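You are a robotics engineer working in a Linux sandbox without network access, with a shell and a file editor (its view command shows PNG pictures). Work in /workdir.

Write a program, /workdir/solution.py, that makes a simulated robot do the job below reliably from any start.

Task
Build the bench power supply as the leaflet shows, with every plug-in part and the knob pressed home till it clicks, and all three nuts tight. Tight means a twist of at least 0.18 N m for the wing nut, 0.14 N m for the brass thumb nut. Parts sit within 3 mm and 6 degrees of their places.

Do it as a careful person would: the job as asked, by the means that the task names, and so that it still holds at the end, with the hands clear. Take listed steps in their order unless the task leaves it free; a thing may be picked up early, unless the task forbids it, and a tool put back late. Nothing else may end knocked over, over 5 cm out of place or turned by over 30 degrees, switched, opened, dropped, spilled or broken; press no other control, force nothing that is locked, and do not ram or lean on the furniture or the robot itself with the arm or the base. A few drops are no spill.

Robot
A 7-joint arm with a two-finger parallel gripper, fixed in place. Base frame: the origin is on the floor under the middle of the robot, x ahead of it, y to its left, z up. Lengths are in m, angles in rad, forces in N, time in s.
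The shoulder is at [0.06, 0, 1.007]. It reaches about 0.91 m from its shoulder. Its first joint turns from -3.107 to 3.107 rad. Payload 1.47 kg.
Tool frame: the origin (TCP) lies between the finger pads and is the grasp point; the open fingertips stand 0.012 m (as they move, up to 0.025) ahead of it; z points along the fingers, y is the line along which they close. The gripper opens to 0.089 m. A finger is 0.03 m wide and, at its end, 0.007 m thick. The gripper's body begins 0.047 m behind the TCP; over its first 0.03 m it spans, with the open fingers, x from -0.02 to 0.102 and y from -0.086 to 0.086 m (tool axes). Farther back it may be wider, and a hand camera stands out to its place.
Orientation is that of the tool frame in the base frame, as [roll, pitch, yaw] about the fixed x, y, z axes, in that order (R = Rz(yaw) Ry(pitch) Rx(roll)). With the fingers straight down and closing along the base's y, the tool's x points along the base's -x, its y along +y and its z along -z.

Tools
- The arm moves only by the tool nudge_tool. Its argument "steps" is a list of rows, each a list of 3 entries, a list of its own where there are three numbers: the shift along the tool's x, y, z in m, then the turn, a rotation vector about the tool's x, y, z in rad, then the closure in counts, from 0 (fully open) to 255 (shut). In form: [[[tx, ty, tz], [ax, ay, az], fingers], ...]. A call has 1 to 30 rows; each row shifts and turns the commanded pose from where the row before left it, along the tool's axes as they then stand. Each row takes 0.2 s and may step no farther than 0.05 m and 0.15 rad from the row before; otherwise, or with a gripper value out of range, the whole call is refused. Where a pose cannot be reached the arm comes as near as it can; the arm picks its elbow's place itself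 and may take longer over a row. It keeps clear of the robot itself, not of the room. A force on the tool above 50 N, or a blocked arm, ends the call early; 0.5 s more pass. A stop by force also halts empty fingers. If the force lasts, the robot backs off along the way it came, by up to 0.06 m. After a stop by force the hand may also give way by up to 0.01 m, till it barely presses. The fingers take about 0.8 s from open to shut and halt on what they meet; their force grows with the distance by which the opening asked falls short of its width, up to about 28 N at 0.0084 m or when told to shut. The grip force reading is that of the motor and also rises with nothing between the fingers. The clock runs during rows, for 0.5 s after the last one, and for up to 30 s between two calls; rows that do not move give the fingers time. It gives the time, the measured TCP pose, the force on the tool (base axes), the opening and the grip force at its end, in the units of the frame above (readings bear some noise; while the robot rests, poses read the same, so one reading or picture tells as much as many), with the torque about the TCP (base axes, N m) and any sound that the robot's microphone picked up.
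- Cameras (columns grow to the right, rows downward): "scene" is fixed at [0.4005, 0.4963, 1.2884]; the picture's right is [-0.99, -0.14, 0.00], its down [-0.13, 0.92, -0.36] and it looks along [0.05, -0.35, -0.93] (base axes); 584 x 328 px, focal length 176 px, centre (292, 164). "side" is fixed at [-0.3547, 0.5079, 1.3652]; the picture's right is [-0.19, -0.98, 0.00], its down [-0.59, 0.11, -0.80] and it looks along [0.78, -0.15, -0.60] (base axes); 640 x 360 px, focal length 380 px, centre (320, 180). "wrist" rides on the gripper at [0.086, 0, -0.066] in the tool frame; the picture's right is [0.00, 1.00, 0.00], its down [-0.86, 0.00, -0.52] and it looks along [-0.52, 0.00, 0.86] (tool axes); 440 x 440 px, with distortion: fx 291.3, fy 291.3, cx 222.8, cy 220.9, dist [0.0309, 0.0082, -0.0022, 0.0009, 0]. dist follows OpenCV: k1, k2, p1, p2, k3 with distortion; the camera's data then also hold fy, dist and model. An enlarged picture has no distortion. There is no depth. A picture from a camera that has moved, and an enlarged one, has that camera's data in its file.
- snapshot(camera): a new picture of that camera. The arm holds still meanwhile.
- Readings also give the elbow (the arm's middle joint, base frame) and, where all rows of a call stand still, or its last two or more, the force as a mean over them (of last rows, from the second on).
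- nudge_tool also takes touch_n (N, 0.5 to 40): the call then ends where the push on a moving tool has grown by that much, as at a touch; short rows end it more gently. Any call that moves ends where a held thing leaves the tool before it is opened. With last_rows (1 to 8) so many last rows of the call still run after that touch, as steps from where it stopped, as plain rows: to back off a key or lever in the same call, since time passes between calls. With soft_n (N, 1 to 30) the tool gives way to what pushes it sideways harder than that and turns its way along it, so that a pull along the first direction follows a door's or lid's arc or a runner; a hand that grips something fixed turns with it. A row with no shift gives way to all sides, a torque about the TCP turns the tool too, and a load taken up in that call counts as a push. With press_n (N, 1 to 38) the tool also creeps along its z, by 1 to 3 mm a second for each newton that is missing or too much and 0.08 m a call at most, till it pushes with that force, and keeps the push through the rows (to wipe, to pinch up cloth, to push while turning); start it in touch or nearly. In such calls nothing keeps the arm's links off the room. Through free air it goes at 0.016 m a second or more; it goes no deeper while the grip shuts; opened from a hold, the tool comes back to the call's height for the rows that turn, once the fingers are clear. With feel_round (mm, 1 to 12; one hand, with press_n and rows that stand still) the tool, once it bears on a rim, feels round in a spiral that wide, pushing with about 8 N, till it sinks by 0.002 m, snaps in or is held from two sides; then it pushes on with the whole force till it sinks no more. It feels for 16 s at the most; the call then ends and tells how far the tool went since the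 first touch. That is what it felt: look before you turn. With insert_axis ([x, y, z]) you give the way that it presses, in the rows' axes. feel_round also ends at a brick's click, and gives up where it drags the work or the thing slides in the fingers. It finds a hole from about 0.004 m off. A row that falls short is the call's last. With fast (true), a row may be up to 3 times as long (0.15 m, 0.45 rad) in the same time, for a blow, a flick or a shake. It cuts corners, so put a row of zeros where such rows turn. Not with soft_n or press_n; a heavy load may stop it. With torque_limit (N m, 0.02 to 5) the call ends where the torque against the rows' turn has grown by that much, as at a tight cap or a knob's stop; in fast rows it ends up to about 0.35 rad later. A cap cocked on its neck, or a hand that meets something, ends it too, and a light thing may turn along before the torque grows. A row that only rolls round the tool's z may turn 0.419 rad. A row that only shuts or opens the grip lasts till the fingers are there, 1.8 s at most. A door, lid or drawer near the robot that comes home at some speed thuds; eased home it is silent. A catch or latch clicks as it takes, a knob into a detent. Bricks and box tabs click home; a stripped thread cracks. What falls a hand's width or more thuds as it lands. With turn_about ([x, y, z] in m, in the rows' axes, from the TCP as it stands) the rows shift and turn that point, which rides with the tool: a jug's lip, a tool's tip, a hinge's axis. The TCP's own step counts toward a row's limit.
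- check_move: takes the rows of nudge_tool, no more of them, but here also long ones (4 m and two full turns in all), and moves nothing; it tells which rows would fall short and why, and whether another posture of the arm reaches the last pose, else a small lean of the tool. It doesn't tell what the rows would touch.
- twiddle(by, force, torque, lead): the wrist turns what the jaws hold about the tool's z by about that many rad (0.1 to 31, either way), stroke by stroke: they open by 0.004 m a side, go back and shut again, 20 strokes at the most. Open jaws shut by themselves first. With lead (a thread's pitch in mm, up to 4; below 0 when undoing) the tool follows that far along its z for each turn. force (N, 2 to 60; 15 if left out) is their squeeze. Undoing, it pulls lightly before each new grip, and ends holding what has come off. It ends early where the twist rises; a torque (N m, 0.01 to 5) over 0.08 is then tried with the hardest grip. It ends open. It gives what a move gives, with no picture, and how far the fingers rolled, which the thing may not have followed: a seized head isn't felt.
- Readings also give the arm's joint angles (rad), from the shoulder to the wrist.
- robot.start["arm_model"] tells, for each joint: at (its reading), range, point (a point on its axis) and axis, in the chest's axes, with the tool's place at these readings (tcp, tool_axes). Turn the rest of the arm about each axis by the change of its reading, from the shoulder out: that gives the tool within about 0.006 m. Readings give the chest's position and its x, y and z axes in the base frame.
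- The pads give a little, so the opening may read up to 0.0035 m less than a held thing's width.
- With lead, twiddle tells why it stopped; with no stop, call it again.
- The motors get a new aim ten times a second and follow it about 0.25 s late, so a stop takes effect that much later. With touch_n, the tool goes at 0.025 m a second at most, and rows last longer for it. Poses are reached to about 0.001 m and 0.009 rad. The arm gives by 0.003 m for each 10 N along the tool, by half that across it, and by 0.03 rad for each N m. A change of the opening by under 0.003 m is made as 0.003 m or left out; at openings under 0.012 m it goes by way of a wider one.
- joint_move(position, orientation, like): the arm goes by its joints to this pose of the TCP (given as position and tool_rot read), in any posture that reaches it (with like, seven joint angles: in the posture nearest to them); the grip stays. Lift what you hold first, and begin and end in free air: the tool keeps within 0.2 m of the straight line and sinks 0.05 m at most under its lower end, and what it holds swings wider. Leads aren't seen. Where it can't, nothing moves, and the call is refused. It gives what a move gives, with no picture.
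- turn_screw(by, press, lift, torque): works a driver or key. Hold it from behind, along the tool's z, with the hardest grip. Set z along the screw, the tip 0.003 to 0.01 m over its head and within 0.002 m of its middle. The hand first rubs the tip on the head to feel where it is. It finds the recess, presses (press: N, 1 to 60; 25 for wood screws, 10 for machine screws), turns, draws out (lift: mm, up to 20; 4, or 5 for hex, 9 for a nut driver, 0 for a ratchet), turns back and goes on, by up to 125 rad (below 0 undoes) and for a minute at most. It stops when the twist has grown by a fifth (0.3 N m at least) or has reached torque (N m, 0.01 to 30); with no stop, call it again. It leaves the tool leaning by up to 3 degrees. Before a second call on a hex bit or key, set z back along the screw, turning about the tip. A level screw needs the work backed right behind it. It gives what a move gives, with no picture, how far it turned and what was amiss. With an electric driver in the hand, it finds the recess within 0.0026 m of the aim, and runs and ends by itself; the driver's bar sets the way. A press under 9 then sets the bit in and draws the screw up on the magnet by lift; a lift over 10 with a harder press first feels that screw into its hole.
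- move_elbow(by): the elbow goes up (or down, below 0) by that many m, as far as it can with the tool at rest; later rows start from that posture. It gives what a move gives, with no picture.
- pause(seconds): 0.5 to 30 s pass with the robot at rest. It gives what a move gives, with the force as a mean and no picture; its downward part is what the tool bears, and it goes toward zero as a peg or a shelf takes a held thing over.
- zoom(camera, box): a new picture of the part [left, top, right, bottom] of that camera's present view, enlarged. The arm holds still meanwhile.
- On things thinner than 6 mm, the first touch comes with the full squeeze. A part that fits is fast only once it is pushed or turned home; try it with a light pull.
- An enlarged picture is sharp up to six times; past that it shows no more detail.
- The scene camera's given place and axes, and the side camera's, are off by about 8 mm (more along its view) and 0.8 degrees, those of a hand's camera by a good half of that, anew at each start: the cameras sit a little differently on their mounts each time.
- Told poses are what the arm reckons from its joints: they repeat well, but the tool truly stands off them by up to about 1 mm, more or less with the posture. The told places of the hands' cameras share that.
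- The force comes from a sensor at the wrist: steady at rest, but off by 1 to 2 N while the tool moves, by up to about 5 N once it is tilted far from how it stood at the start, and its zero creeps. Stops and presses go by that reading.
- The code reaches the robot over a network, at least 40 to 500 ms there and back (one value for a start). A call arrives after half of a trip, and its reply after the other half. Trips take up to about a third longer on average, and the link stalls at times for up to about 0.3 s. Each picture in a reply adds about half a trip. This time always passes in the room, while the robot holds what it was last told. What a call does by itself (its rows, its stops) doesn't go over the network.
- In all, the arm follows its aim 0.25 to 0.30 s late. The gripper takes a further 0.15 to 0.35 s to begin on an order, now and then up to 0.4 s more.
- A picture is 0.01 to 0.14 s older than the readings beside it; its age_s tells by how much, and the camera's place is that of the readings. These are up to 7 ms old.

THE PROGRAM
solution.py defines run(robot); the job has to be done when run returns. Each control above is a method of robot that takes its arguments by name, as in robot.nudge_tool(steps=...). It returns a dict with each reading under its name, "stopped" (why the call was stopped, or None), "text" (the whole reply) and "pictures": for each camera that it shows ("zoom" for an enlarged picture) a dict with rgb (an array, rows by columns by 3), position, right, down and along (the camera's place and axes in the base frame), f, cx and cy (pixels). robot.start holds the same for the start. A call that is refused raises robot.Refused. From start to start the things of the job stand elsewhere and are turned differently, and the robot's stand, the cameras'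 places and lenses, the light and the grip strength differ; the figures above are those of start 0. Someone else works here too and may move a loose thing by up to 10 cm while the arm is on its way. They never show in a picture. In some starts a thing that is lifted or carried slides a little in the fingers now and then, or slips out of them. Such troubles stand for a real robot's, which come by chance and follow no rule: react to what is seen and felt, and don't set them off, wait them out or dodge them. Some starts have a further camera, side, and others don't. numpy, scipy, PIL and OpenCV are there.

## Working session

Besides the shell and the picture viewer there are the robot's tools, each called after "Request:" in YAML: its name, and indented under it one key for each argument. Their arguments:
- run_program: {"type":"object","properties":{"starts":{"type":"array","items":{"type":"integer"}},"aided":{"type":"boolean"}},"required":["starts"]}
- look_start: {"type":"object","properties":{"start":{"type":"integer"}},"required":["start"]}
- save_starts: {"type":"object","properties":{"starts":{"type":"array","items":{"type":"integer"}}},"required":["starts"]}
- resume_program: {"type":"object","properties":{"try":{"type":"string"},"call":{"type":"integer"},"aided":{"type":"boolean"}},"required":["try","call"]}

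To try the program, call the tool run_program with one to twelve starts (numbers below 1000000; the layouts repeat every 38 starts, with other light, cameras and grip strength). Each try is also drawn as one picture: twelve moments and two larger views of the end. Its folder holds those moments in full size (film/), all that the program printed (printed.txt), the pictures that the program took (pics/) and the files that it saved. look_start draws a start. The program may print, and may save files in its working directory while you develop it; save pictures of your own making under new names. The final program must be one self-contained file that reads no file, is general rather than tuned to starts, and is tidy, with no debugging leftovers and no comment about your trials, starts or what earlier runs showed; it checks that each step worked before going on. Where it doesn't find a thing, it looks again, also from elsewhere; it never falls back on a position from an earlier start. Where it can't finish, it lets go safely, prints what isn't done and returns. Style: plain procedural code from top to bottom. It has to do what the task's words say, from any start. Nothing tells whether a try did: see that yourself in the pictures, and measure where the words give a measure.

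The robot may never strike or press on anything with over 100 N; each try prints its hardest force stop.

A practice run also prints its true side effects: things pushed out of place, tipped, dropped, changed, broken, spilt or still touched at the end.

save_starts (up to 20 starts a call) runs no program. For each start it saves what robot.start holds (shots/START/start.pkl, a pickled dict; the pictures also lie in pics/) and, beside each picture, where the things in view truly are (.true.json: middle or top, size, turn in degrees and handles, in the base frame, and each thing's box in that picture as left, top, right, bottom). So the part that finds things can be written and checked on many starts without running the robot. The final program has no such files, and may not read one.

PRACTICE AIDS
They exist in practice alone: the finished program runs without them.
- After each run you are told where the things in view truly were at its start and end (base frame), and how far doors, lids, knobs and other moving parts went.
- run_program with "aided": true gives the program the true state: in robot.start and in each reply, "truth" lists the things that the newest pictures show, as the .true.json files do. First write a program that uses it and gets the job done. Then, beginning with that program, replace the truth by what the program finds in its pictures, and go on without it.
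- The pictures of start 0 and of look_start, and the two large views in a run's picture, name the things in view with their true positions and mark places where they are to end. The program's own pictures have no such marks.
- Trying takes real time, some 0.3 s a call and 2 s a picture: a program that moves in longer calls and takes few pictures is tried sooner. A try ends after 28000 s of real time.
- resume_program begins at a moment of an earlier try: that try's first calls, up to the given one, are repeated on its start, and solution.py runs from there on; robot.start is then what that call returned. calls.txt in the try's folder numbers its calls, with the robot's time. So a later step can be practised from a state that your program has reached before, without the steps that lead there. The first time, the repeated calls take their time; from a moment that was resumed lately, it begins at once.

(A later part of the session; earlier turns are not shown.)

```bash
cd /workdir && cat src/g_plan.py src/h_hand.py
```

```text
# ---------------------------------------------------------------- choosing a move
# A move is one grasp that takes a part from where it is to a goal; risks add up, 0.1 is small.

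STRAIGHT, SLIGHT, STEEP = (0,), (-28, -14, 14, 28), (-60, -52, -45, -37, -30, 30, 37, 45, 52, 60)
SLACKS = np.array([3.5, 1.8])
HOVER = 95.0


def spun(shape, pose):
    """The poses, turned about the part's axis, that are as good as this one."""
    step = 15 if shape['spins'] else 360 // shape['symmetry']
    return [pose @ frame(axes=turn(UP, angle)) for angle in range(0, 360, step)]


def rest_of(part):
    """The axis of the part that points up, and the like poses of the part that have it so."""
    shape, pose = part['shape'], part['pose']
    flip = frame(shape['middle'], turn((0, 1, 0), 180)) @ frame(-shape['middle'])
    if shape['reversible'] and pose[2, 2] < 0:
        pose = pose @ flip
    if shape['spins'] and abs(pose[2, 2]) < 0.7:
        pose = pose @ frame(axes=turn(UP, -np.degrees(np.arctan2(pose[2, 0], pose[2, 1]))))
    side = np.abs(pose[2, :3]).argmax()
    up = np.eye(3)[side] * np.sign(pose[2, side])
    if side == 2:
        return up, spun(shape, pose) if shape['symmetry'] == 0 else [pose]
    return up, [pose, pose @ flip] if shape['reversible'] else [pose]


def grasps(shape, up, leans):
    """For each orientation of the hand: the width, tool poses in the part's frame, their risks."""
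    for number, (axis, width, low, high, breadth, *at) in enumerate(shape['grips']):
        closing = np.eye(3)['xyz'.index(axis)]
        centre = np.r_[at or (0, 0), (low + high) / 2]
        extent = np.array([breadth, breadth, (high - low) / 2]) * (1 - closing)
        face = lattice(*[np.linspace(-e, e, 25)[1::2] if e else [0] for e in extent])
        size = 2 * np.linalg.norm(extent)
        for lean in leans if abs(closing @ up) < 0.5 else ():
            ahead = turn(closing, lean) @ -up
            for side in (closing,) if abs(up[2]) and not shape['symmetry'] else (closing, -closing):
                axes = np.array([np.cross(side, ahead), side, ahead]).T
                local, reach = face @ axes, np.abs(ahead) @ extent
                tips = lattice(np.arange(-18, 19, 3), [0], np.arange(-reach, reach + 4, 1 + reach / 20))
                inset = np.minimum(14.5 - np.abs(local[:, 0] - tips[:, :1]), tips[:, 2:] - 1 - local[:, 2])
                hold = size * np.clip(inset / 1.5, 0, 1).mean(1) ** (1 / np.count_nonzero(extent))
                slipping = np.exp(-hold / min(4.5, size / 4))
                risks = slipping + 0.01 * number ** 3 + (2e-4 if lean in STEEP else 1e-3) * tips[:, 0] ** 2
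                places = tips - UP * tip_depth(width)
                behind = ((shape['corners'] - centre) @ ahead).min() - places[:, 2]
                good = (risks < 0.4) & (behind > -42) & (np.abs(slipping - np.roll(slipping, 1)) > 5e-4)
                if good.any():
                    yield width, np.array([frame(centre + axes @ p, axes) for p in places[good]]), risks[good]


def crowding(maps, poses, width, slack):
    """The risk, at each tool pose, that the hand meets something."""
    fingers, shape, poses = finger_points(width, width + 2 * slack), poses.shape[:-2], poses.reshape(-1, 4, 4)
    room = headroom(maps[MARGINS[0]], poses, fingers[fingers[:, 2] > fingers[:, 2].max() - 0.1][::3])
    room[room > 0] = headroom(maps[9.0], poses[room > 0], BODY_POINTS) - 5
    room[room > 0] = headroom(maps[MARGINS[0]], poses[room > 0], fingers)
    free = room > 0
    if free.any():
        room[free] = np.max([np.minimum(m, 2 * headroom(maps[m], poses[free], fingers)) for m in MARGINS], 0)
    return np.where(room > 0.5, np.exp(-np.abs(room) / 0.8) + 0.035 * (SLACKS[0] - slack), np.inf).reshape(shape)


def reachable(job, tool, known):
    """Whether the arm reaches the pose and a place above it; known keeps the answers."""
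    key = (*np.round(tool[:3, :3].ravel() * 20), *np.round(tool[:3, 3] / 25))
    if key not in known:
        known[key] = all(posture(job, raised(tool, h)) is not None for h in (0, HOVER))
    return known[key]


def moves_to(job, part, maps, goals, leans):
    """The moves to any of the goals (pose, risk, drop and purpose of each), the least risky first."""
    shape, (up, starts) = part['shape'], rest_of(part)
    ends = np.array([raised(goal['pose'], goal['drop']) for goal in goals])
    normal = starts[0][:3, :3] @ up
    way_in = [frame(normal * h) for h in ((0, 7, 15, 25) if normal[2] < 0.995 else (0,))]
    hand, options = tool_pose(job)[:3, :3], []
    for width, tools, risks in grasps(shape, up, leans):
        usable = np.flatnonzero(ends[:, 2, :3] @ tools[0][:3, 2] < -0.47)
        if len(usable) == 0:
            continue
        taking = np.array(starts)[:, None] @ tools
        first = np.array([np.max([crowding(maps, way @ taking, width, slack) for way in way_in], 0)
                          for slack in SLACKS])
        open_to = np.flatnonzero(np.isfinite(first).any((0, 1)))
        if len(open_to):
            leaving = ends[usable, None] @ tools[open_to]
            last = np.array([crowding(maps, leaving, width, slack) for slack in SLACKS])
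            total = (first.min(0)[:, None, open_to] + last.min(0) + risks[open_to])
            for i, j in np.argwhere(np.isfinite(total).any(2)):
                k, goal = total[i, j].argmin(), goals[usable[j]]
                tool = taking[i, open_to[k]]
                turning = sum(3 - np.trace(tool[:3, :3].T @ other) for other in (hand, hand, leaving[j, k, :3, :3]))
                options.append(dict(
                    goal, part=part, width=width, normal=normal, tool=tool, end=leaving[j, k],
                    pose=goal['pose'] @ inverse(starts[i]) @ part['pose'],
                    risk=total[i, j, k] + goal['risk'] + 0.002 * turning + 0.06 * (leans == SLIGHT),
                    gaps=width + 2 * SLACKS[[first[:, i, open_to[k]].argmin(), last[:, j, k].argmin()]]))
    known = {}
    return (move for move in sorted(options, key=lambda m: m['risk'])
            if reachable(job, move['tool'], known) and reachable(job, move['end'], known))


def free_spots(job, part, maps, count=4):
    """Places on the bare plate, clear of other things and handy for the arm, with their room."""
    heights = maps[MARGINS[0]]
    room = np.minimum(cv2.distanceTransform((heights < 0.5).astype('u1'), cv2.DIST_L2, 5),
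                      2 * cv2.distanceTransform((heights > -0.5).astype('u1'), cv2.DIST_L2, 5))
    places = lattice(np.arange(-390, 390, 6), np.arange(-40, 260, 6), [0])
    room = height_at(room, places)
    reach = np.linalg.norm((places - shoulder(job))[:, :2], axis=1)
    worth = (np.minimum(room, 55) - 0.03 * np.linalg.norm(places - middle_of(part), axis=1)
             - 0.2 * np.maximum(np.abs(reach - 500) - 130, 0))
    spots = []
    for _ in range(count):
        best = worth.argmax()
        spots.append((places[best], room[best]))
        worth[np.linalg.norm(places - places[best], axis=1) < 70] = -np.inf
    return spots


def resting_goals(job, part, maps, rests, purpose, risk):
    """Goals on the bare plate, with the part turned by one of the rests."""
    shape, goals = part['shape'], []
    for rest in rests:
        points = (shape['corners'] - shape['middle']) @ rest.T
        radius, height = np.linalg.norm(points[:, :2], axis=1).max(), np.ptp(points[:, 2])
        drops = (0.0, 3.0, 5.5) if height < 0.9 * 2 * radius else (0.0,)
        for place, room in free_spots(job, part, maps):
            outward = np.degrees(np.arctan2(*(place - shoulder(job))[1::-1]))
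            goals += [dict(pose=frame(place - UP * points[:, 2].min(), turn(UP, outward + yaw) @ rest)
                           @ frame(-shape['middle']), drop=drop, purpose=purpose, name=(*place, yaw),
                           risk=risk + 0.01 * drop + np.exp((radius + 4 - room) / 5))
                      for yaw in range(0, 360, 45) for drop in drops if room > radius + 4]
    return goals


def holder_goals(part, maps):
    """Goals in the part's holders, where these are free."""
    shape = part['shape']
    return [dict(pose=pose, drop=drop, purpose='hold', risk=0.12 + 0.012 * drop)
            for x, y in shape['holders'] for pose in spun(shape, frame((x, y, 8))) for drop in (0.0, 2.0)
            if headroom(maps[3.0], pose, shape['body']) > -0.5]


def onward_goals(job, part, maps):
    """Goals that bring the part nearer to being mounted, each lot with the hand's leans for it."""
    shape, up = part['shape'], rest_of(part)[0]
    drops, lift = ((0.0,), part['entry']) if part['fixing'] == 'screw' else ((0.0, 2.0, 4.0), 0)
    seats = [dict(pose=raised(pose, lift), drop=drop, purpose='mount', risk=0.012 * drop + 0.1 * (up[2] < 0.5))
             for pose in spun(shape, job['board'] @ part['seat']) for drop in drops]
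    if up[2] > 0.5:
        return [(seats, STRAIGHT), (seats if part['fixing'] != 'screw' else [], SLIGHT)]
    if up[2] < -0.5:
        return [(resting_goals(job, part, maps, resting_turns(shape)[2:4], 'turn', 0.0), STEEP)]
    if shape['holders']:
        return [(seats + holder_goals(part, maps), STEEP)]
    return [(resting_goals(job, part, maps, [np.eye(3)], 'turn', 0.0), STEEP)]


def least_risky(job, part, maps, lots):
    best = dict(risk=np.inf)
    for goals, leans in lots:
        if goals and best['risk'] > 0.17:
            best = min(best, next(moves_to(job, part, maps, goals, leans), best), key=lambda m: m['risk'])
    return best


def onward_move(job, part, maps):
    return least_risky(job, part, maps, onward_goals(job, part, maps))


def shifting_move(job, part, maps, tried=()):
    """The best move that puts the part on a free spot with the same side up."""
    goals = resting_goals(job, part, maps, [swing(rest_of(part)[0] + 1e-9, UP)], 'shift', 0.1)
    goals = [goal for goal in goals if goal['name'] not in tried]
    return least_risky(job, part, maps, [(goals, STRAIGHT), (goals, SLIGHT)])


def choose_move(job, part):
    """The next move for a part: onward, else to a better spot, else one that clears its way."""
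    maps = height_maps(job, part)
    best, tried = onward_move(job, part, maps), []
    while best['risk'] > 0.35 and len(tried) < 6:
        move = shifting_move(job, part, maps, tried)
        if move['risk'] >= best['risk']:
            break
        tried.append(move['name'])
        after = onward_move(job, dict(part, pose=move['pose']), maps)['risk']
        best = min(best, dict(move, risk=move['risk'] + max(after - 0.15, 0)), key=lambda m: m['risk'])
    neighbours = sorted((p for p in others(job, part) if p['pose'] is not None and not p['placed']),
                        key=lambda p: np.linalg.norm(middle_of(p) - middle_of(part)) - p['shape']['radius'])
    for other in neighbours[:3]:
        move = shifting_move(job, other, height_maps(job, other)) if best['risk'] > 0.5 else best
        if move['risk'] < best['risk']:
            trial = dict(job, parts=[dict(p, pose=move['pose']) if p is other else p for p in job['parts']])
            maps = height_maps(trial, part)
            after = min(onward_move(trial, part, maps)['risk'], shifting_move(trial, part, maps)['risk'] + 0.1)
            best = min(best, dict(move, risk=move['risk'] + after), key=lambda m: m['risk'])
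    if not np.isfinite(best['risk']):
        raise Setback('there is no room to take hold of it')
    return best


# ---------------------------------------------------------------- taking and putting down

def creep(job, pose, back, heights, touch=4.0):
    """Closes in on a pose by stages, from the side of back, until the tool touches something.
    Gives how far short of the pose the tool stands, and whether it touched."""
    for height in heights:
        goal = shifted(pose, back * height)
        for _ in range(2):
            before = tool_pose(job)
            stride = np.clip(np.linalg.norm((goal - before)[:3, 3]) / 5, 1.0, 4.0)
            stopped = nudge(job, rows_through(job, [goal], stride), touch_n=touch)
            debug('  creep', height, np.round((tool_pose(job) - goal)[:3, 3], 2), np.round(np.degrees(rotation_vector(tool_pose(job)[:3, :3] @ goal[:3, :3].T)), 2), job['reply']['ft_force'], stopped and stopped[:25])
            if not stopped or height == heights[-1]:
                break
        if stopped:
            break
        mend_aim(job, 0.6)
    return float((tool_pose(job) - pose)[:3, 3] @ back), bool(stopped)


def look_closely(job, move):
    """Finds the part anew on the way down to it."""
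    part = move['part']
    middle, radius = middle_of(part), part['shape']['radius']
    job['gap'] = move['gaps'][0]
    above = shifted(move['tool'], 25 * move['normal'])
    go(job, raised(above, HOVER - 25), height_maps(job))
    views = [look(job, middle, radius + 40)]
    travel(job, raised(above, 22))
    views.append(look(job, middle, radius + 12))
    found = find_part(job, part, views, middle[:2] - 35, middle[:2] + 35)
    debug_found('close', job, part, found, views)
    if not convincing(found):
        lose(part, middle)
        raise Setback(f'the {part["name"]} is not where it was seen')
    note_pose(job, part, found['pose'])


def approach(job, part):
    """Brings the hand over the part, or over one in its way; gives the move."""
    move = choose_move(job, part)
    for _ in range(3):
        debug_move(move)
        look_closely(job, move)
        planned, move = move, choose_move(job, part)
        change = inverse(planned['tool']) @ move['tool']
        if move['part'] is planned['part'] and np.linalg.norm(change[:3, 3]) < 25 and np.trace(change[:3, :3]) > 2.8:
            debug_move(move)
            return move
    before = move['part']['pose']
    look_closely(job, move)
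    drift = apply(move['part']['pose'] @ inverse(before), middle_of(move['part'])) - middle_of(move['part'])
    if np.linalg.norm(drift) > 2:
        raise Setback(f'the views of the {move["part"]["name"]} do not agree')
    return move


def take(job, move):
    """Grips the part and lifts it clear."""
    part, normal, width = move['part'], move['normal'], move['width']
    tool, pose = move['tool'], part['pose']
    low_wing = part['name'] == 'wing nut' and abs(pose[2, 2]) < 0.7
    top = (apply(pose, part['shape']['corners']) @ normal).max()
    depth = top - (apply(tool, finger_points(width, move['gaps'][0])) @ normal).min()
    job['gap'] = move['gaps'][0]
    travel(job, shifted(tool, normal * (depth + 12)))
    short, touched = creep(job, tool, normal, (depth + 4, 3, -6 if low_wing else 0), 3.0)
    if short > 3:
        raise Setback(f'a finger met something {short:.0f} mm short of the grasp')
    if touched and not low_wing:
        travel(job, shifted(job['aim'], normal))
    gap = set_gap(job, width - part['shape']['squeeze'])
    debug('  grip', width, gap, job['reply']['grip_force'], job['reply']['ft_force'], 'short', round(short, 2), touched)
    if not max(width - 4.5, width / 2) < gap < width + 2.5:
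        set_gap(job, move['gaps'][0])
        raise Setback(f'the fingers closed to {gap:.0f} mm instead of {width:.0f} mm')
    job.update(held=part, move=move, in_hand=inverse(tool_pose(job)) @ pose)
    job['in_hand'][1, 3] = (inverse(tool) @ pose)[1, 3]
    if creep(job, shifted(job['aim'], normal * 14), -normal, (0,), 10.0)[0] > 5:
        raise Setback(f'the {part["name"]} does not come away')


def pose_in_hand(shape, before, tool, view):
    """How a held shape is seen to sit between the pads, and the share of its edges that agree."""
    middle = apply(before, shape['middle'])
    sight = unit(middle - LENS[:3, 3])
    slides = lattice(np.arange(-28, 29) * 0.35, np.arange(-3, 4) * 0.35, np.arange(-3, 4) * 2.5)
    slides = slides @ np.array([np.cross((0, 1, 0), sight), (0, 1, 0), sight])
    pitches = np.arange(-30, 31, 2.0)
    turned = [frame(middle, turn((0, 1, 0), pitch)) @ frame(-middle) @ before for pitch in pitches]

    def change(pose, start):
        moved_by = inverse(tool) @ pose @ inverse(start)
        return apply(moved_by, middle) - middle, rotation_vector(moved_by)

    def oddness(shift, spin):
        return np.linalg.norm(shift * (0.02, 0.02, 0.008), axis=-1) + 0.25 * spin

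    def rate(start):
        def between_pads(pose):
            shift, spin = change(pose, start)
            return np.r_[1.5 * shift @ sight, shift[1], spin * (100, 15, 100)]

        pose = fit_edges(shape, tool @ start, [view], (0.8, 0.6, 0.5, 0.4), belief=between_pads)
        edges, (shift, spin) = edge_share(shape, pose, [view]), change(pose, before)
        return edges - oddness(shift, np.linalg.norm(spin)), edges, pose

    scores = scan_edges(shape, tool @ turned, slides @ tool[:3, :3].T, view)
    scores = scores / max(scores.max(), 1e-6) - oddness(slides, np.radians(np.abs(pitches))[:, None])
    starts = [before]
    for _ in range(6):
        i, j = np.unravel_index(scores.argmax(), scores.shape)
        starts.append(shifted(turned[i], slides[j]))
        scores[np.ix_(np.abs(pitches - pitches[i]) < 3, np.linalg.norm(slides - slides[j], axis=1) < 1.5)] = -9
    _, edges, pose = max(map(rate, starts), key=lambda rated: rated[0])
    return inverse(tool) @ pose, edges


def check_hold(job):
    """Measures how the held part sits between the pads, in case it has slid."""
    part, tool, before = job['held'], tool_pose(job), job['in_hand']
    view = look(job, apply(tool @ before, part['shape']['middle']), part['shape']['radius'] + 12)
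    in_hand, edges = pose_in_hand(part['shape'], before, tool, view)
    debug_found('held', job, part, dict(pose=tool @ in_hand, edges=edges, colour=0, flat=True), [view], tool @ before, tool)
    if edges < 0.45:
        raise Setback(f'the {part["name"]} does not sit in the fingers as it was taken')
    job['in_hand'] = in_hand


def end_of(job, move):
    """The tool's pose that brings the held part, as it now sits, to the goal of the move, and
    how far above that pose the hand has to stop."""
    end, maps = move['pose'] @ inverse(job['in_hand']), height_maps(job)
    for drop in move['drop'] + np.arange(5.0):
        if np.isfinite(crowding(maps, raised(end, drop + 0.7), move['width'], SLACKS[-1])):
            if posture(job, end, 2.95) is not None:
                return end, drop
    raise Setback(f'the {move["part"]["name"]} has slid too far in the fingers')


def release(job, gap):
    """Opens the fingers and lifts them clear of the part."""
    part = job['held']
    part['pose'], job['held'] = tool_pose(job) @ job['in_hand'], None
    set_gap(job, gap)
    top = apply(part['pose'], part['shape']['corners'])[:, 2].max()
    rise = top + 8 - apply(tool_pose(job), finger_points(gap, gap))[:, 2].min()
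    travel(job, raised(job['aim'], max(rise, 8)), stride=8.0)


def set_down(job, move):
    """Stands or lays the held part on the plate."""
    go(job, raised(move['end'], 18), height_maps(job))
    check_hold(job)
    end, drop = end_of(job, move)
    short, touched = creep(job, raised(end, drop), UP, (5, -3))
    debug('  down', round(short, 2), touched, drop)
    if short > 4:
        raise Setback(f'the {move["part"]["name"]} met something {short:.0f} mm above the plate')
    release(job, move['gaps'][1])
    note_pose(job, move['part'], move['part']['pose'])


def put_aside(job):
    """Lays the held part on a free spot the way it was taken up, to take it anew."""
    part, move, maps = job['held'], job['move'], height_maps(job)
    goals = holder_goals(part, maps) if in_holder(part['pose']) else []
    goals += resting_goals(job, part, maps, [part['pose'][:3, :3]], 'shift', 0.3)
    ends = np.array([raised(goal['pose'], goal['drop']) for goal in goals]) @ inverse(job['in_hand'])
    risks = (np.minimum(crowding(maps, ends, move['width'], SLACKS[0]), 1) + [goal['risk'] for goal in goals]
             - 0.01 * np.sum(ends[:, :3, :3] * tool_pose(job)[:3, :3], (1, 2)))
    for i in np.argsort(risks):
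        if reachable(job, ends[i], {}):
            aside = dict(move, **goals[i], end=ends[i], gaps=[move['width'] + 2 * SLACKS[0]] * 2)
            if aside['purpose'] == 'hold':
                return put_in_holder(job, aside)
            go(job, raised(ends[i], 18), maps)
            creep(job, ends[i], UP, (-3,))
            release(job, aside['gaps'][1])
            return note_pose(job, part, part['pose'])
    raise Setback('there is no free spot to put it on')
```

```bash
cd /workdir && cat src/i_mount.py src/j_job.py src/y_debug.py src/z_main.py
```

```text
# ---------------------------------------------------------------- fitting the parts

DOWN = turn((0, 1, 0), 180)

# For each nut: the width gripped, the opening that clears it, the height of the fingertips on it,
# the twist that it needs and the twist that it is given (N m).
NUTS = {'wing nut': (3.0, 42.0, 10.0, 0.18, 0.32), 'thumb nut': (20.0, 26.5, 6.5, 0.14, 0.24)}


def follow_plate(job, shape, pose):
    """How a fixed shape is seen to lie from here, against where it is thought to be. The plate
    creeps under pushes, so the bench frame takes up half of what is seen."""
    view, middle, screens = look(job), tool_pose(job)[:3, 3], solids_of(others(job))
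    if job['held']:
        screens += moved(job['held']['shape']['solids'], tool_pose(job) @ job['in_hand'])

    def belief(other):
        error = other @ inverse(pose)
        return np.r_[(apply(error, middle) - middle) * 0.5, rotation_vector(error) * (1000, 1000, 100)]

    shifts = lattice(*[np.arange(-12, 13) * 0.5] * 2, [0])
    scores = scan_edges(shape, [pose], shifts, view, screens)[0]
    starts = (pose, shifted(pose, shifts[scores.argmax()]))
    fits = [fit_edges(shape, start, [view], (1.5, 1.0, 0.8, 0.7), screens, belief) for start in starts]
    confirmed, length, found = max(((*edge_support(shape, fit, [view], screens), fit) for fit in fits),
                                   key=lambda rated: rated[0])
    error = found @ inverse(pose)
    debug('  local', np.round(apply(error, middle) - middle, 2), np.round(np.degrees(rotation_vector(error)), 2), round(confirmed), round(length))
    debug_shot('local', view, shape, found, screens)
    if confirmed < max(40, 0.45 * length):
        return frame()
    half = frame(middle, turn(UP, np.degrees(rotation_vector(error)[2]) / 2)) @ frame(-middle)
    half = shifted(half, (apply(error, middle) - middle) * (0.5, 0.5, 0))
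    move_frame(job, half)
    return inverse(half) @ error


def press(job, force, rows=6, **options):
    """Pushes down and eases off again. Under load the arm skids outward; it is aimed against that."""
    inward = unit((shoulder(job) - tool_pose(job)[:3, 3]) * [1, 1, 0])
    way = (job['aim'][:3, :3].T @ unit(0.2 * inward * (force > 12) - UP)).tolist()
    nudge(job, still(job, rows), press_n=force, insert_axis=way, **options)
    debug_rep(job, 'press %s %s' % (force, options))
    nudge(job, still(job, 5), press_n=2, insert_axis=way)
    debug_rep(job, 'ease')


def lower_in(job, move, entry, slack):
    """Lowers the held part to within slack of the goal of the move; it meets its stud, socket or
    holder at entry above that goal. Where it stands on the rim it is aimed anew, then felt in."""
    part, holding = move['part'], move['purpose'] == 'hold'
    first = entry - (0 if holding else part['shape']['corners'][:, 2].min())
    for attempt in range(4):
        go(job, raised(move['pose'] @ inverse(job['in_hand']), first + 12), height_maps(job))
        check_hold(job)
        end, drop = end_of(job, move)
        end = follow_plate(job, *((job['holders'], frame()) if holding else (job['sockets'], job['board']))) @ end
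        travel(job, raised(end, first + 8))
        short, _ = creep(job, end, UP, (first + 4, max(entry + 2, drop + 3), drop or -2.5))
        if drop + slack < short < entry - 2:
            short, _ = creep(job, end, UP, (drop or -2.5,), 9.0)
        if short > drop + slack and attempt:
            press(job, 9, feel_round=1.5 + attempt)
            short = (tool_pose(job) - end)[2, 3]
        debug('  in', attempt, round(short, 2), 'drop', drop, np.round((tool_pose(job) - end)[:3, 3], 2))
        if short <= drop + slack:
            return
        creep(job, raised(job['aim'], first + 4 - short), -UP, (0,), 12.0)
    raise Setback(f'the {part["name"]} stops {short:.0f} mm short of its place')


def put_in_holder(job, move):
    lower_in(job, move, 6.0, 1.5)
    release(job, move['gaps'][1])
    move['part']['pose'][2, 3] = move['pose'][2, 3]


def mount(job, move):
    """Brings the held part onto its stud or into its socket; a plug is pressed home at once."""
    part, clicks = move['part'], job['clicks']
    if part['fixing'] == 'screw':
        lower_in(job, dict(move, pose=raised(move['pose'], -2.5)), 2.5, 1.7)
        debug_pull(job)
    else:
        lower_in(job, move, part['entry'], 2.6 if part['fixing'] == 'plug' else 1.8)
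    if part['fixing'] == 'plug' and (tool_pose(job) @ job['in_hand'])[2, 3] < part['seat'][2, 3] + 2.6:
        if move['drop'] == 0:
            press(job, 23)
    release(job, move['gaps'][1])
    part.update(placed=True, done=part['fixing'] == 'plug' and job['clicks'] > clicks)
    part['pose'] = seated_pose(job, part, part['pose'], part['fixing'] == 'screw')


def seated_pose(job, part, pose, keep_height=False):
    """The part's pose on its seat that is nearest to this pose."""
    seat = job['board'] @ part['seat']
    if keep_height:
        seat[2, 3] = pose[2, 3]
    if part['shape']['spins'] and part['shape']['symmetry']:
        return seat @ frame(axes=turn(UP, np.degrees(np.arctan2(pose[1, 0], pose[0, 0]))))
    return max(spun(part['shape'], seat), key=lambda like: like[:3, 0] @ pose[:3, 0])


def stand_over(job, part, height, gap, yaws):
    """Brings the fingers, pointing down and this far apart, over the part's axis, turned to it by
    one of the yaws; gives the tool's pose with their tips at the height on the part."""
    maps, job['gap'] = height_maps(job, part), gap
    tools = np.array([part['pose'] @ frame(UP * (height + tip_depth(gap)), turn(UP, yaw) @ DOWN) for yaw in yaws])
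    risks = np.minimum(crowding(maps, tools, gap, 1.0), 1) - 0.02 * tools[:, :3, 0] @ tool_pose(job)[:3, 0]
    for tool in tools[np.argsort(risks)]:
        if posture(job, tool) is not None:
            go(job, raised(tool, part['shape']['corners'][:, 2].max() - height + 10), height_maps(job))
            return follow_plate(job, job['sockets'], job['board']) @ tool
    raise Setback(f'the {part["name"]} is out of reach')


def push_home(job, part):
    """Presses a plug that stands in its socket with the shut fingertips, till it clicks."""
    clicks = job['clicks']
    tool = stand_over(job, part, part['shape']['corners'][:, 2].max(), 0.0, (0, 90, 180, 270))
    creep(job, tool, UP, (6, -3))
    for force in (26, 36):
        if job['clicks'] == clicks:
            press(job, force)
    high = (tool_pose(job) - tool)[2, 3]
    debug('  pushed', round(high, 2), job['clicks'] - clicks)
    travel(job, raised(tool, 15), stride=8.0)
    if job['clicks'] == clicks and not -2 < high < 0.7:
        raise Setback(f'the {part["name"]} did not click; it stands {high:.1f} mm high')


def roll(job, angle, **options):
    count = int(abs(angle) / 0.4) + 1
    return nudge(job, [[[0, 0, 0], [0, 0, angle / count], counts(job['gap'])]] * count, **options)


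def grip_nut(job, part):
    width = NUTS[part['name']][0]
    gap = set_gap(job, 0.0)
    if not width - 2 < gap < width + 3:
        raise Setback(f'the fingers closed to {gap:.0f} mm on the {part["name"]}')


def tighten(job, part):
    """Runs a nut down its stud, a turn to a stroke, and then draws it up by small steps."""
    width, clear, height, needed, wanted = NUTS[part['name']]
    tool = stand_over(job, part, height, clear, range(0, 360, 180 if part['shape']['symmetry'] else 30))
    tool = raised(tool, tip_depth(width) - tip_depth(clear))
    if creep(job, tool, UP, (4, 0), 3.0)[0] > 3:
        raise Setback(f'a finger met something at the {part["name"]}')
    grip_nut(job, part)
    in_hand, twists, turned = inverse(tool_pose(job)) @ part['pose'], [0.0] * 3, 0.0
    while min(twists[-2:]) < wanted and turned < 14 * np.pi + 30 and len(twists) < 60:
        room = job['reply']["joints allow a turn about the tool's z of"][0] - 0.25
        if room < 0.3:
            set_gap(job, clear)
            roll(job, -2 * np.pi)
            grip_nut(job, part)
        elif np.mean(twists[-2:]) > 0.06:
            roll(job, 0.07)
            twists.append(job['reply']['wrist_torque'][2])
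        else:
            turned += room
            if roll(job, room, press_n=2, torque_limit=0.11):
                twists.append(0.13)
        debug_rep(job, 'turn %.1f' % turned)
        part['pose'] = seated_pose(job, part, tool_pose(job) @ in_hand, True)
    set_gap(job, clear)
    travel(job, raised(tool_pose(job), 25), stride=8.0)
    debug('  twists', twists, part['pose'][:3, 3])
    if np.median(twists[-3:]) < needed + 0.03:
        raise Setback(f'the {part["name"]} took a twist of only {np.median(twists[-3:]):.2f} N m')
    part['pose'] = seated_pose(job, part, part['pose'])


def seen_on_seat(job, part, views):
    """The part's pose, if the views show it on its stud or in its socket, else None."""
    shape, screens = part['shape'], moved(SOCKETS, job['board']) + solids_of(others(job, part))
    seats = spun(shape, job['board'] @ part['seat'])[:12 if shape['spins'] and shape['symmetry'] else 1]
    seats = seats if part['pose'] is None else [seated_pose(job, part, part['pose'])]
    rises = lattice([0], [0], np.arange(-1.5, part['entry'], 0.4))
    scores = sum(scan_edges(shape, seats, rises, view, near(screens, seats[0][:3, 3], 60)) for view in views)
    i, j = np.unravel_index((scores * (1 - 0.01 * rises[:, 2])).argmax(), scores.shape)
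    start = shifted(seats[i], rises[j])

    def guided(pose):
        return np.r_[(pose - start)[:3, 3] * (2, 2, 0.5), level(pose) / 30]

    pose = fit_edges(shape, start, views, (1.2, 0.8, 0.6), screens, guided)
    for view in views:
        expect(job, view, fixtures(job) + solids_of(others(job, part)))
    found = merit(shape, pose, views, screens)
    debug_found('seat', job, part, found, views, start)
    debug('  rise', round(pose[2, 3] - seats[0][2, 3], 2))
    return pose if found['edges'] > 0.5 else None


def confirm(job, part):
    """Checks by eye that the part lies on its seat, from a second side if there is doubt."""
    middle, radius = apply(job['board'] @ part['seat'], part['shape']['middle']), part['shape']['radius']
    views = []
    for bearing in (None, 90, -90):
        if bearing is None:
            travel(job, raised(job['aim'], 25))
        else:
            go_to_see(job, middle, 150 + radius, bearing, 35, height_maps(job))
        views.append(look(job, middle, radius + 12))
        pose = seen_on_seat(job, part, views)
        if pose is not None and abs(pose[2, 3] - part['seat'][2, 3]) < 2:
            return
    if pose is None:
        lose(part, middle)
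        raise Setback(f'the {part["name"]} is not seen on its seat')
    part['pose'] = pose
    raise Setback(f'the {part["name"]} stands {pose[2, 3] - part["seat"][2, 3]:.0f} mm above its seat')


# ---------------------------------------------------------------- the job

def search(job, part):
    """Looks for a part round the place where it was last, then all over the desk from more sides."""
    rounds = [([np.clip(part['last'] * (1, 1, 0), (-330, 40, 0), (380, 170, 0))], (-90, 90)),
              (ZONES, (0, 180)), (ZONES, (-135, 45)), (ZONES, (-45, 135))]
    for zones, bearings in rounds:
        views = [view for middle in zones for view in survey_views(job, middle, bearings)]
        seat = part['seat'][:3, 3]
        if np.linalg.norm((part['last'] - seat)[:2]) < 30 and seeing(views, seat):
            pose = seen_on_seat(job, part, seeing(views, seat))
            if pose is not None:
                part.update(pose=pose, placed=True)
                return
        found = find_part(job, part, views, *DESK)
        debug_found('search', job, part, found, views)
        if convincing(found):
            return note_pose(job, part, found['pose'])
    raise Setback(f'the {part["name"]} is nowhere to be seen')


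def rise_clear(job):
    """Lifts the hand straight up, gently at first, till nothing is near it."""
    job['aim'] = tool_pose(job)
    lift = 15 - headroom(height_maps(job)[9.0], job['aim'], hand_points(job))
    if lift > 0 and creep(job, raised(job['aim'], min(lift, 90)), -UP, (0,), 12.0)[1]:
        raise Setback('the hand is held back')


def let_go(job):
    """After a setback: puts down what is held and gets the open hand clear."""
    part = job['held']
    if part:
        try:
            rise_clear(job)
            put_aside(job)
        except Setback as setback:
            debug('SETBACK in let_go', setback)
            if job['held']:
                job['held'] = None
                lose(part, apply(tool_pose(job) @ job['in_hand'], part['shape']['middle']))
    gap = job['reply']['finger_gap'] * 1000
    if job['gap'] < gap - 1:
        set_gap(job, gap + 6)
    rise_clear(job)


def next_step(job, part):
    """Does the next thing that the part needs."""
    if part['pose'] is None:
        search(job, part)
    elif not part['placed']:
        move = approach(job, part)
        take(job, move)
        {'mount': mount, 'hold': put_in_holder}.get(move['purpose'], set_down)(job, move)
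    elif part['fixing'] == 'plug':
        push_home(job, part)
        part['done'] = True
    else:
        if part['fixing'] == 'screw':
            tighten(job, part)
        confirm(job, part)
        part['done'] = True


def fit(job, part):
    """Takes a part through all its steps, and starts anew from what is seen after each setback."""
    setbacks, upset = 0, False
    for _ in range(30):
        try:
            if upset:
                let_go(job)
            next_step(job, part)
            upset = False
        except Setback as setback:
            debug('SETBACK', part['name'], setback); debug_save(job, 'setback')
            print(f'{part["name"]}: {setback}')
            setbacks, upset = setbacks + 1, True
        if part['done']:
            debug_save(job, part['name'])
            return
        if setbacks == 8:
            break
    raise Setback(f'the {part["name"]} could not be fitted')


def finish(job):
    """Lets go, lifts the hand well clear and tells what is not done."""
    try:
        let_go(job)
        travel(job, raised(job['aim'], 60))
    except Setback as setback:
        print(f'While drawing back: {setback}')
    missing = [part['name'] for part in job['parts'] if not part['done']]
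    print('Not done: ' + ', '.join(missing) if missing else 'The power supply is built.')


import pickle, time, zlib, base64
LOGF, SHOTS, CALLS = [], [], [0]
np.set_printoptions(suppress=True, precision=2, linewidth=200)
def debug(*a):
    if not LOGF: LOGF.append(open('log.txt', 'w'))
    print('%4d' % CALLS[0], *a, file=LOGF[0], flush=True)
def slim(v):
    return {k: x for k, x in v.items() if k in ('rgb', 'f', 'told', 'camera', 'centre', 'screens', 'range')}
class Counted:
    def __init__(self, robot): self.r = robot; self.start = robot.start; self.Refused = robot.Refused
    def __getattr__(self, name):
        def call(**k):
            CALLS[0] += 1
            r = getattr(self.r, name)(**k)
            with open('calls_full.txt', 'a') as f: print(CALLS[0], name, {a: (b if a != 'steps' else len(b)) for a, b in k.items()}, '\n   ', ' | '.join(r['text'].split('\n')), file=f)
            return r
        return call
def debug_lean(t):
    return '%d%s' % (degrees_between(t[:3, 2], -UP), 'h' if t[2, 0] > 0.05 else 'l' if t[2, 0] < -0.05 else '')
def debug_move(m):
    debug(' move', m['part']['name'], m['purpose'], '%.2f' % m['risk'], debug_lean(m['tool']), debug_lean(m['end']), 'w', m['width'], 'drop', m['drop'], m['gaps'], 'tcp in part', apply(inverse(m['part']['pose']), m['tool'][:3, 3]), 'to', m['pose'][:3, 3])
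def debug_rep(job, tag):
    r = job['reply']; t = tool_pose(job)
    debug('  ', tag, (t @ job['in_hand'] if job['held'] else t)[:3, 3], 'aim', (job['aim'] - t)[:3, 3], r['ft_force'], r['wrist_torque'], r['finger_gap'], [l[:60] for l in r['text'].split('\n')[10:] if not l.startswith(('chest', 'joint', 'elbow'))])
def debug_shot(tag, view, shape, pose, screens=(), whole=True):
    size = 220
    c, d = project(view, apply(pose, shape['middle'])); h = shape['radius'] * 1.3 * view['f'] / d
    if whole: c, h = np.array([220, 220]), 220
    k = size / 2 / h; M = np.array([[k, 0, size / 2 - k * c[0]], [0, k, size / 2 - k * c[1]]])
    im = cv2.warpAffine(np.ascontiguousarray(view['rgb'][..., ::-1]), M, (size, size), flags=cv2.INTER_CUBIC)
    pts = outline(shape, pose, view, [*screens, *view['screens']])[1]
    for p in project(view, apply(pose, pts))[0] * k + M[:, 2]:
        cv2.circle(im, tuple(np.round(p).astype(int).tolist()), 0, (255, 0, 255) if shape.get('colour') not in ('purple', 'red', 'rubber') else (0, 255, 0), -1)
    t = '%d %s' % (CALLS[0], tag); cv2.putText(im, t, (2, 11), 0, 0.4, (0, 0, 0), 2); cv2.putText(im, t, (2, 11), 0, 0.4, (0, 255, 255), 1)
    SHOTS.append(1); cv2.imwrite('s%03d_%s.jpg' % (len(SHOTS), tag.split()[0].split('*')[0]), im, [1, 92])
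def debug_found(tag, job, part, found, views, before=None, axes=None):
    if found is None: return debug(' ', tag, part['name'], 'NONE')
    pose = found['pose']; before = part['pose'] if before is None else before; m = apply(pose, part['shape']['middle'])
    A = np.eye(3) if axes is None else axes[:3, :3]
    change = '' if before is None else ((m - apply(before, part['shape']['middle'])) @ A, np.degrees(rotation_vector(pose[:3, :3] @ before[:3, :3].T)) @ A)
    debug(' ', tag, part['name'], 'c%.2f e%.2f' % (found['colour'], found['edges']), '' if found['flat'] else 'LEAN', m, 'up', pose[2, :3], *change)
    vs = sorted(seeing(views, m), key=lambda v: -v['f'] / v['range'] if tag != 'survey' else np.abs(project(v, m)[0] - 220).max())
    if vs: debug_shot('%s %.2f %.2f' % (tag, found['colour'], found['edges']), vs[0], part['shape'], pose, whole=False)
    if tag != 'survey' and (found['edges'] < 0.7 or KEEP): pickle.dump(dict(views=[slim(v) for v in views], state=debug_state(job), index=[p is part for p in job['parts']].index(True), found=found, before=before, tool=tool_pose(job)), open('v%04d_%s.pkl' % (CALLS[0], tag.split('*')[0]), 'wb'))
def debug_state(job):
    s = {k: v for k, v in job.items() if k not in ('robot', 'move', 'parts', 'held', 'sockets', 'holders', 'ground', 'skyline', 'floor', 'lens', 'reply')}
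    s['lens'] = dict({k: v for k, v in job['lens'].items() if k in ('f', 'cx', 'cy')}, rgb=np.zeros((440, 1), 'u1'))
    s['reply'] = {k: v for k, v in job['reply'].items() if k != 'pictures'}
    s['parts'] = [{k: p[k] for k in p if k not in ('shape', 'seat', 'entry', 'fixing')} for p in job['parts']]
    s['held'] = next((i for i, p in enumerate(job['parts']) if p is job['held']), None)
    s['move'] = job.get('move') and dict(job['move'], part=None)
    return s
def debug_save(job, tag=''):
    debug('CHECKPOINT', tag, 'clock %.0f cpu %.0f' % (job['reply']['clock'], time.process_time())); pickle.dump(debug_state(job), open('c%04d.pkl' % CALLS[0], 'wb'))
def debug_load(robot, s):
    if isinstance(s, str): s = pickle.loads(zlib.decompress(base64.b64decode(s)))
    ground = draw_heights(np.full(MAP_SIZE, DESK_TOP, 'f4'), GROUND + FURNITURE)
    job = dict(s, robot=robot, parts=make_parts(), sockets=make_shape(SOCKETS, 2.5, 3000), holders=make_shape(HOLDERS, 2.0, 1500), ground=ground, skyline=widen(ground, 45))
    for p, q in zip(job['parts'], s['parts']): p.update(q)
    job['held'] = None if s['held'] is None else job['parts'][s['held']]; job['floor'] = floor_of(job); job.setdefault('aim', tool_pose(job)); job.setdefault('clicks', 0)
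    if job.get('move'): job['move']['part'] = job['held']
    return job
STATE = None
KEEP = True
def debug_pull(job):
    a = job['aim']; debug('  pull', creep(job, raised(a, 3), -UP, (0,), 3.0)); debug_rep(job, 'pulled'); creep(job, a, UP, (-1,), 3.0); debug_rep(job, 'back')


def run(robot):
    robot = Counted(robot)
    job = debug_load(robot, STATE) if STATE else new_job(robot)
    try:
        if not STATE:
            find_bench(job)
            calibrate(job)
            survey(job)
            debug_save(job, 'survey')
        for part in job['parts']:
            if not part['done']:
                fit(job, part)
    except Setback as setback:
        print(f'Stopped: {setback}')
    finish(job)
    debug_save(job, 'end')
```

```bash
cd /workdir && ls runs/023_start1/*.pkl | grep -v '/v' ; awk '$1>=1500' runs/023_start1/log.txt | cut -c1-190 | grep -v 'creep' | head -90
```

```text
runs/023_start1/c0534.pkl
runs/023_start1/c0569.pkl
runs/023_start1/c0659.pkl
runs/023_start1/c0742.pkl
runs/023_start1/c0790.pkl
runs/023_start1/c0851.pkl
runs/023_start1/c0931.pkl
runs/023_start1/c1005.pkl
runs/023_start1/c1099.pkl
runs/023_start1/c1167.pkl
runs/023_start1/c1234.pkl
runs/023_start1/c1317.pkl
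runs/023_start1/c1388.pkl
runs/023_start1/c1459.pkl
runs/023_start1/c1519.pkl
runs/023_start1/c1564.pkl
runs/023_start1/c1584.pkl
runs/023_start1/c1594.pkl
runs/023_start1/c1604.pkl
runs/023_start1/c1614.pkl
runs/023_start1/c1638.pkl
runs/023_start1/c1648.pkl
runs/023_start1/c1658.pkl
runs/023_start1/c1660.pkl
1502    press 9 {'feel_round': 2.5} [-107.62  144.56   21.96] aim [ 0.04 -0.55  0.  ] [-6.1, 4.7, 5.6] [0.13, 0.18, -0.08] 0.0104 ['the tool went since the first touch: [0.0006, -0.0004, -0.
1503    ease [-107.4   144.56   21.96] aim [-0.1  -0.55  0.  ] [-5.0, 5.9, 1.6] [0.17, 0.12, -0.06] 0.0104 []
1503   in 1 2.69 drop 0.0 [0.1  0.55 2.69]
1508   held red fuse c0.00 e0.86  [-106.73  144.58   54.14] up [-0.  0.  1.] [-0.17  0.11 -0.18] [-0.   -0.43  0.01]
1509   local [ 0.42 -0.18  0.14] [0.   0.   0.02] 374 438
1514    press 9 {'feel_round': 3.5} [-106.91  143.51   22.25] aim [0.04 0.46 0.  ] [-0.1, -2.0, 9.2] [-0.03, -0.05, 0.28] 0.0104 ['the tool went since the first touch: [-0.0004, -0.0007, -0.
1515    ease [-106.91  143.41   22.25] aim [-0.03  0.67  0.  ] [2.0, 2.6, 2.8] [0.1, -0.12, 0.33] 0.0104 []
1515   in 2 2.57 drop 0.0 [ 0.33 -0.81  2.57]
1516    press 23 {} [-107.31  143.88   19.06] aim [0.82 0.01 0.06] [-1.0, -2.8, 24.1] [-0.21, -0.1, 0.32] 0.0104 ['heard: snap']
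1517    ease [-107.32  143.76   19.05] aim [ 0.82 -0.13  0.08] [2.1, 3.2, 0.8] [0.1, -0.22, 0.32] 0.0104 []
1519 CHECKPOINT red fuse clock 2563 cpu 159
1519  move spacer mount 0.01 0 0 w 14 drop 0.0 [21. 21.] tcp in part [ 0.    0.   29.92] to [-74.34 100.06  11.55]
1525   close spacer c0.66 e0.84  [195.31 115.53  17.54] up [-0. -0.  1.] [ 1.23 12.78 -0.01] [-0.    0.    1.89]
1525  move spacer mount 0.01 0 0 w 14 drop 0.0 [21. 21.] tcp in part [ 0.    0.   29.92] to [-74.34 100.06  11.55]
1530   grip 14 13.6 27.7 [-0.4, 0.1, 0.1] short 0.2 False
1535   held spacer c0.00 e0.85  [-74.09 100.82  87.17] up [0.06 0.02 1.  ] [ 0.36 -0.63  0.39] [0.   3.39 0.  ]
1536   local [ 0.11  0.23 -0.09] [0.   0.   0.03] 520 607
1540   in 0 47.53 drop 0.0 [-0.19  0.09 47.53]
1545   held spacer c0.00 e0.83  [-72.31 100.55  89.2 ] up [0.03 0.01 1.  ] [ 2.51 -0.03 -0.96] [ 0.02  1.67 -0.  ]
1546   local [ 0.32 -0.02  0.12] [0.   0.   0.05] 520 631
1551    press 9 {'feel_round': 2.5} [-81.38 100.27  12.64] aim [0. 0. 0.] [-0.8, 0.3, 0.8] [-0.04, -0.02, 0.02] 0.0132 ['the tool went since the first touch: [-0.005, 0.0049, -0.047', 'stopp
1552    ease [-81.35 100.41  12.64] aim [-0.   -0.14  0.  ] [-0.6, -0.4, 2.2] [-0.02, -0.01, 0.01] 0.0132 []
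1552   in 1 0.97 drop 0.0 [-7.14  0.56  0.97]
1556   seat spacer c-0.66 e0.60  [-74.36 100.11  44.  ] up [ 0. -0.  1.] [-0.02  0.05  0.06] [-0.04 -0.01  1.6 ]
1556   rise 14.96
1560   seat spacer c-0.62 e0.45  [-74.44 100.12  43.8 ] up [ 0. -0.  1.] [-0.1   0.06 -0.14] [-0.03 -0.08  2.58]
1560   rise 14.76
1564   seat spacer c-0.74 e0.46  [-74.45 100.01  30.51] up [0. 0. 1.] [-0.11 -0.05 -0.24] [ 0.02 -0.1   3.29]
1564   rise 1.46
1564 SETBACK spacer the spacer is not seen on its seat
1564 CHECKPOINT setback clock 2634 cpu 171
1576   seat spacer c-0.73 e0.38  [-74.4   99.94  31.6 ] up [0. 0. 1.] [-0.06 -0.12 -0.74] [ 0.19 -0.09  0.54]
1576   rise 2.56
1576   search spacer c0.68 e0.47 LEAN [-70.06  12.85  15.26] up [0.62 0.78 0.02]
1576  move spacer turn 0.02 44h 45l w 14 drop 0.0 [21. 21.] tcp in part [ 7.89  9.87 30.13] to [-270.    116.      0.05]
1580   close spacer c0.76 e0.55 LEAN [-71.51  13.31  19.18] up [0.92 0.36 0.13] [-1.45  0.46  1.93] [-29.91   6.65   2.7 ]
1580  move spacer turn 0.01 44h 37l w 14 drop 0.0 [21. 21.] tcp in part [ 9.6   3.76 30.69] to [-210.    -16.      0.05]
1584 SETBACK spacer a finger met something 8 mm short of the grasp
1584 CHECKPOINT setback clock 2668 cpu 186
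1585  move spacer turn 0.01 44h 37l w 14 drop 0.0 [21. 21.] tcp in part [ 9.6   3.76 30.69] to [-210.    -16.      0.05]
1590   close spacer c0.64 e0.47 LEAN [-65.01  13.97  16.67] up [ 0.99 -0.17 -0.02] [ 6.49  0.65 -2.51] [-31.68  -6.06  -8.35]
1590  move spacer turn 0.02 46h 45l w 14 drop 0.0 [21. 21.] tcp in part [14.71 -2.5  32.42] to [-270.    116.      0.05]
1594 SETBACK spacer a finger met something 8 mm short of the grasp
1594 CHECKPOINT setback clock 2684 cpu 191
1595  move spacer turn 0.02 46h 45l w 14 drop 0.0 [21. 21.] tcp in part [14.71 -2.5  32.42] to [-270.    116.      0.05]
1600   close spacer c0.71 e0.46  [-67.1   14.56  16.67] up [ 0.99 -0.17 -0.02] [-2.09  0.59  0.  ] [ 0.    0.   -0.04]
1600  move spacer turn 0.01 46h 45l w 14 drop 0.0 [21. 21.] tcp in part [13.58 -2.31 31.28] to [-270.    116.      0.05]
1604 SETBACK spacer a finger met something 9 mm short of the grasp
1604 CHECKPOINT setback clock 2698 cpu 194
1605  move spacer turn 0.01 46h 45l w 14 drop 0.0 [21. 21.] tcp in part [13.58 -2.31 31.28] to [-270.    116.      0.05]
1610   close spacer c0.73 e0.46  [-66.75  14.4   16.67] up [ 0.99 -0.17 -0.02] [ 0.35 -0.16  0.  ] [-0.   -0.   -0.55]
1610  move spacer turn 0.01 46h 45l w 14 drop 0.0 [21. 21.] tcp in part [13.58 -2.31 31.28] to [-270.    116.      0.05]
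1614 SETBACK spacer a finger met something 9 mm short of the grasp
1614 CHECKPOINT setback clock 2712 cpu 197
1615  move spacer turn 0.01 46h 45l w 14 drop 0.0 [21. 21.] tcp in part [13.58 -2.31 31.28] to [-270.    116.      0.05]
1620   close spacer c0.67 e0.54 LEAN [-70.2   15.99  15.27] up [0.51 0.86 0.1 ] [-3.45  1.59 -1.4 ] [ 11.74  99.49 144.82]
1620  move spacer turn 0.03 42l 53h w 14 drop 0.0 [21. 21.] tcp in part [ 8.2  13.88  5.35] to [-258.     38.     35.05]
1626   close spacer c0.46 e0.48 LEAN [-71.67  15.75  17.69] up [0.36 0.56 0.74] [-1.47 -0.25  2.42] [ -7.85 -41.77  -0.62]
1626  move spacer mount 0.03 41h 0 w 14 drop 0.0 [21. 21.] tcp in part [ 1.5   2.6  33.67] to [-74.34 100.06  11.55]
1632   close spacer c0.69 e0.43 LEAN [-77.97  16.86   9.88] up [-0.34  0.93  0.17] [-6.3   1.12 -7.81] [-60.54 -48.01 133.89]
1638   close spacer c0.81 e0.54 LEAN [-71.99  15.76  17.04] up [-0.31  0.66 -0.68] [ 5.98 -1.1   7.17] [ -7.52 -52.6    4.19]
1638 SETBACK spacer the views of the spacer do not agree
1638 CHECKPOINT setback clock 2745 cpu 209
1638  move spacer turn 0.02 1 45l w 14 drop 0.0 [21. 21.] tcp in part [-6.31 13.52  2.58] to [-258.     38.     35.05]
1644   close spacer c0.84 e0.53  [-74.24  16.15  17.05] up [-0.31  0.66 -0.68] [-2.25  0.39  0.  ] [-0.   -0.   -1.99]
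1644  move spacer turn 0.01 16h 30l w 14 drop 0.0 [21. 21.] tcp in part [-4.74 10.16  4.09] to [-258.     38.     35.05]
1648 SETBACK spacer a finger met something 7 mm short of the grasp
1648 CHECKPOINT setback clock 2766 cpu 216
1649  move spacer turn 0.01 16h 30l w 14 drop 0.0 [21. 21.] tcp in part [-4.74 10.16  4.09] to [-258.     38.     35.05]
1654   close spacer c0.88 e0.49  [-71.49  15.48  17.04] up [-0.31  0.66 -0.68] [ 2.74 -0.67 -0.  ] [ 0.    0.   -0.88]
1654  move spacer turn 0.02 1 45l w 14 drop 0.0 [21. 21.] tcp in part [-6.31 13.52  2.58] to [-258.     38.     35.05]
1658 SETBACK spacer a finger met something 3 mm short of the grasp
1658 CHECKPOINT setback clock 2783 cpu 222
1660 CHECKPOINT end clock 2787 cpu 222
```

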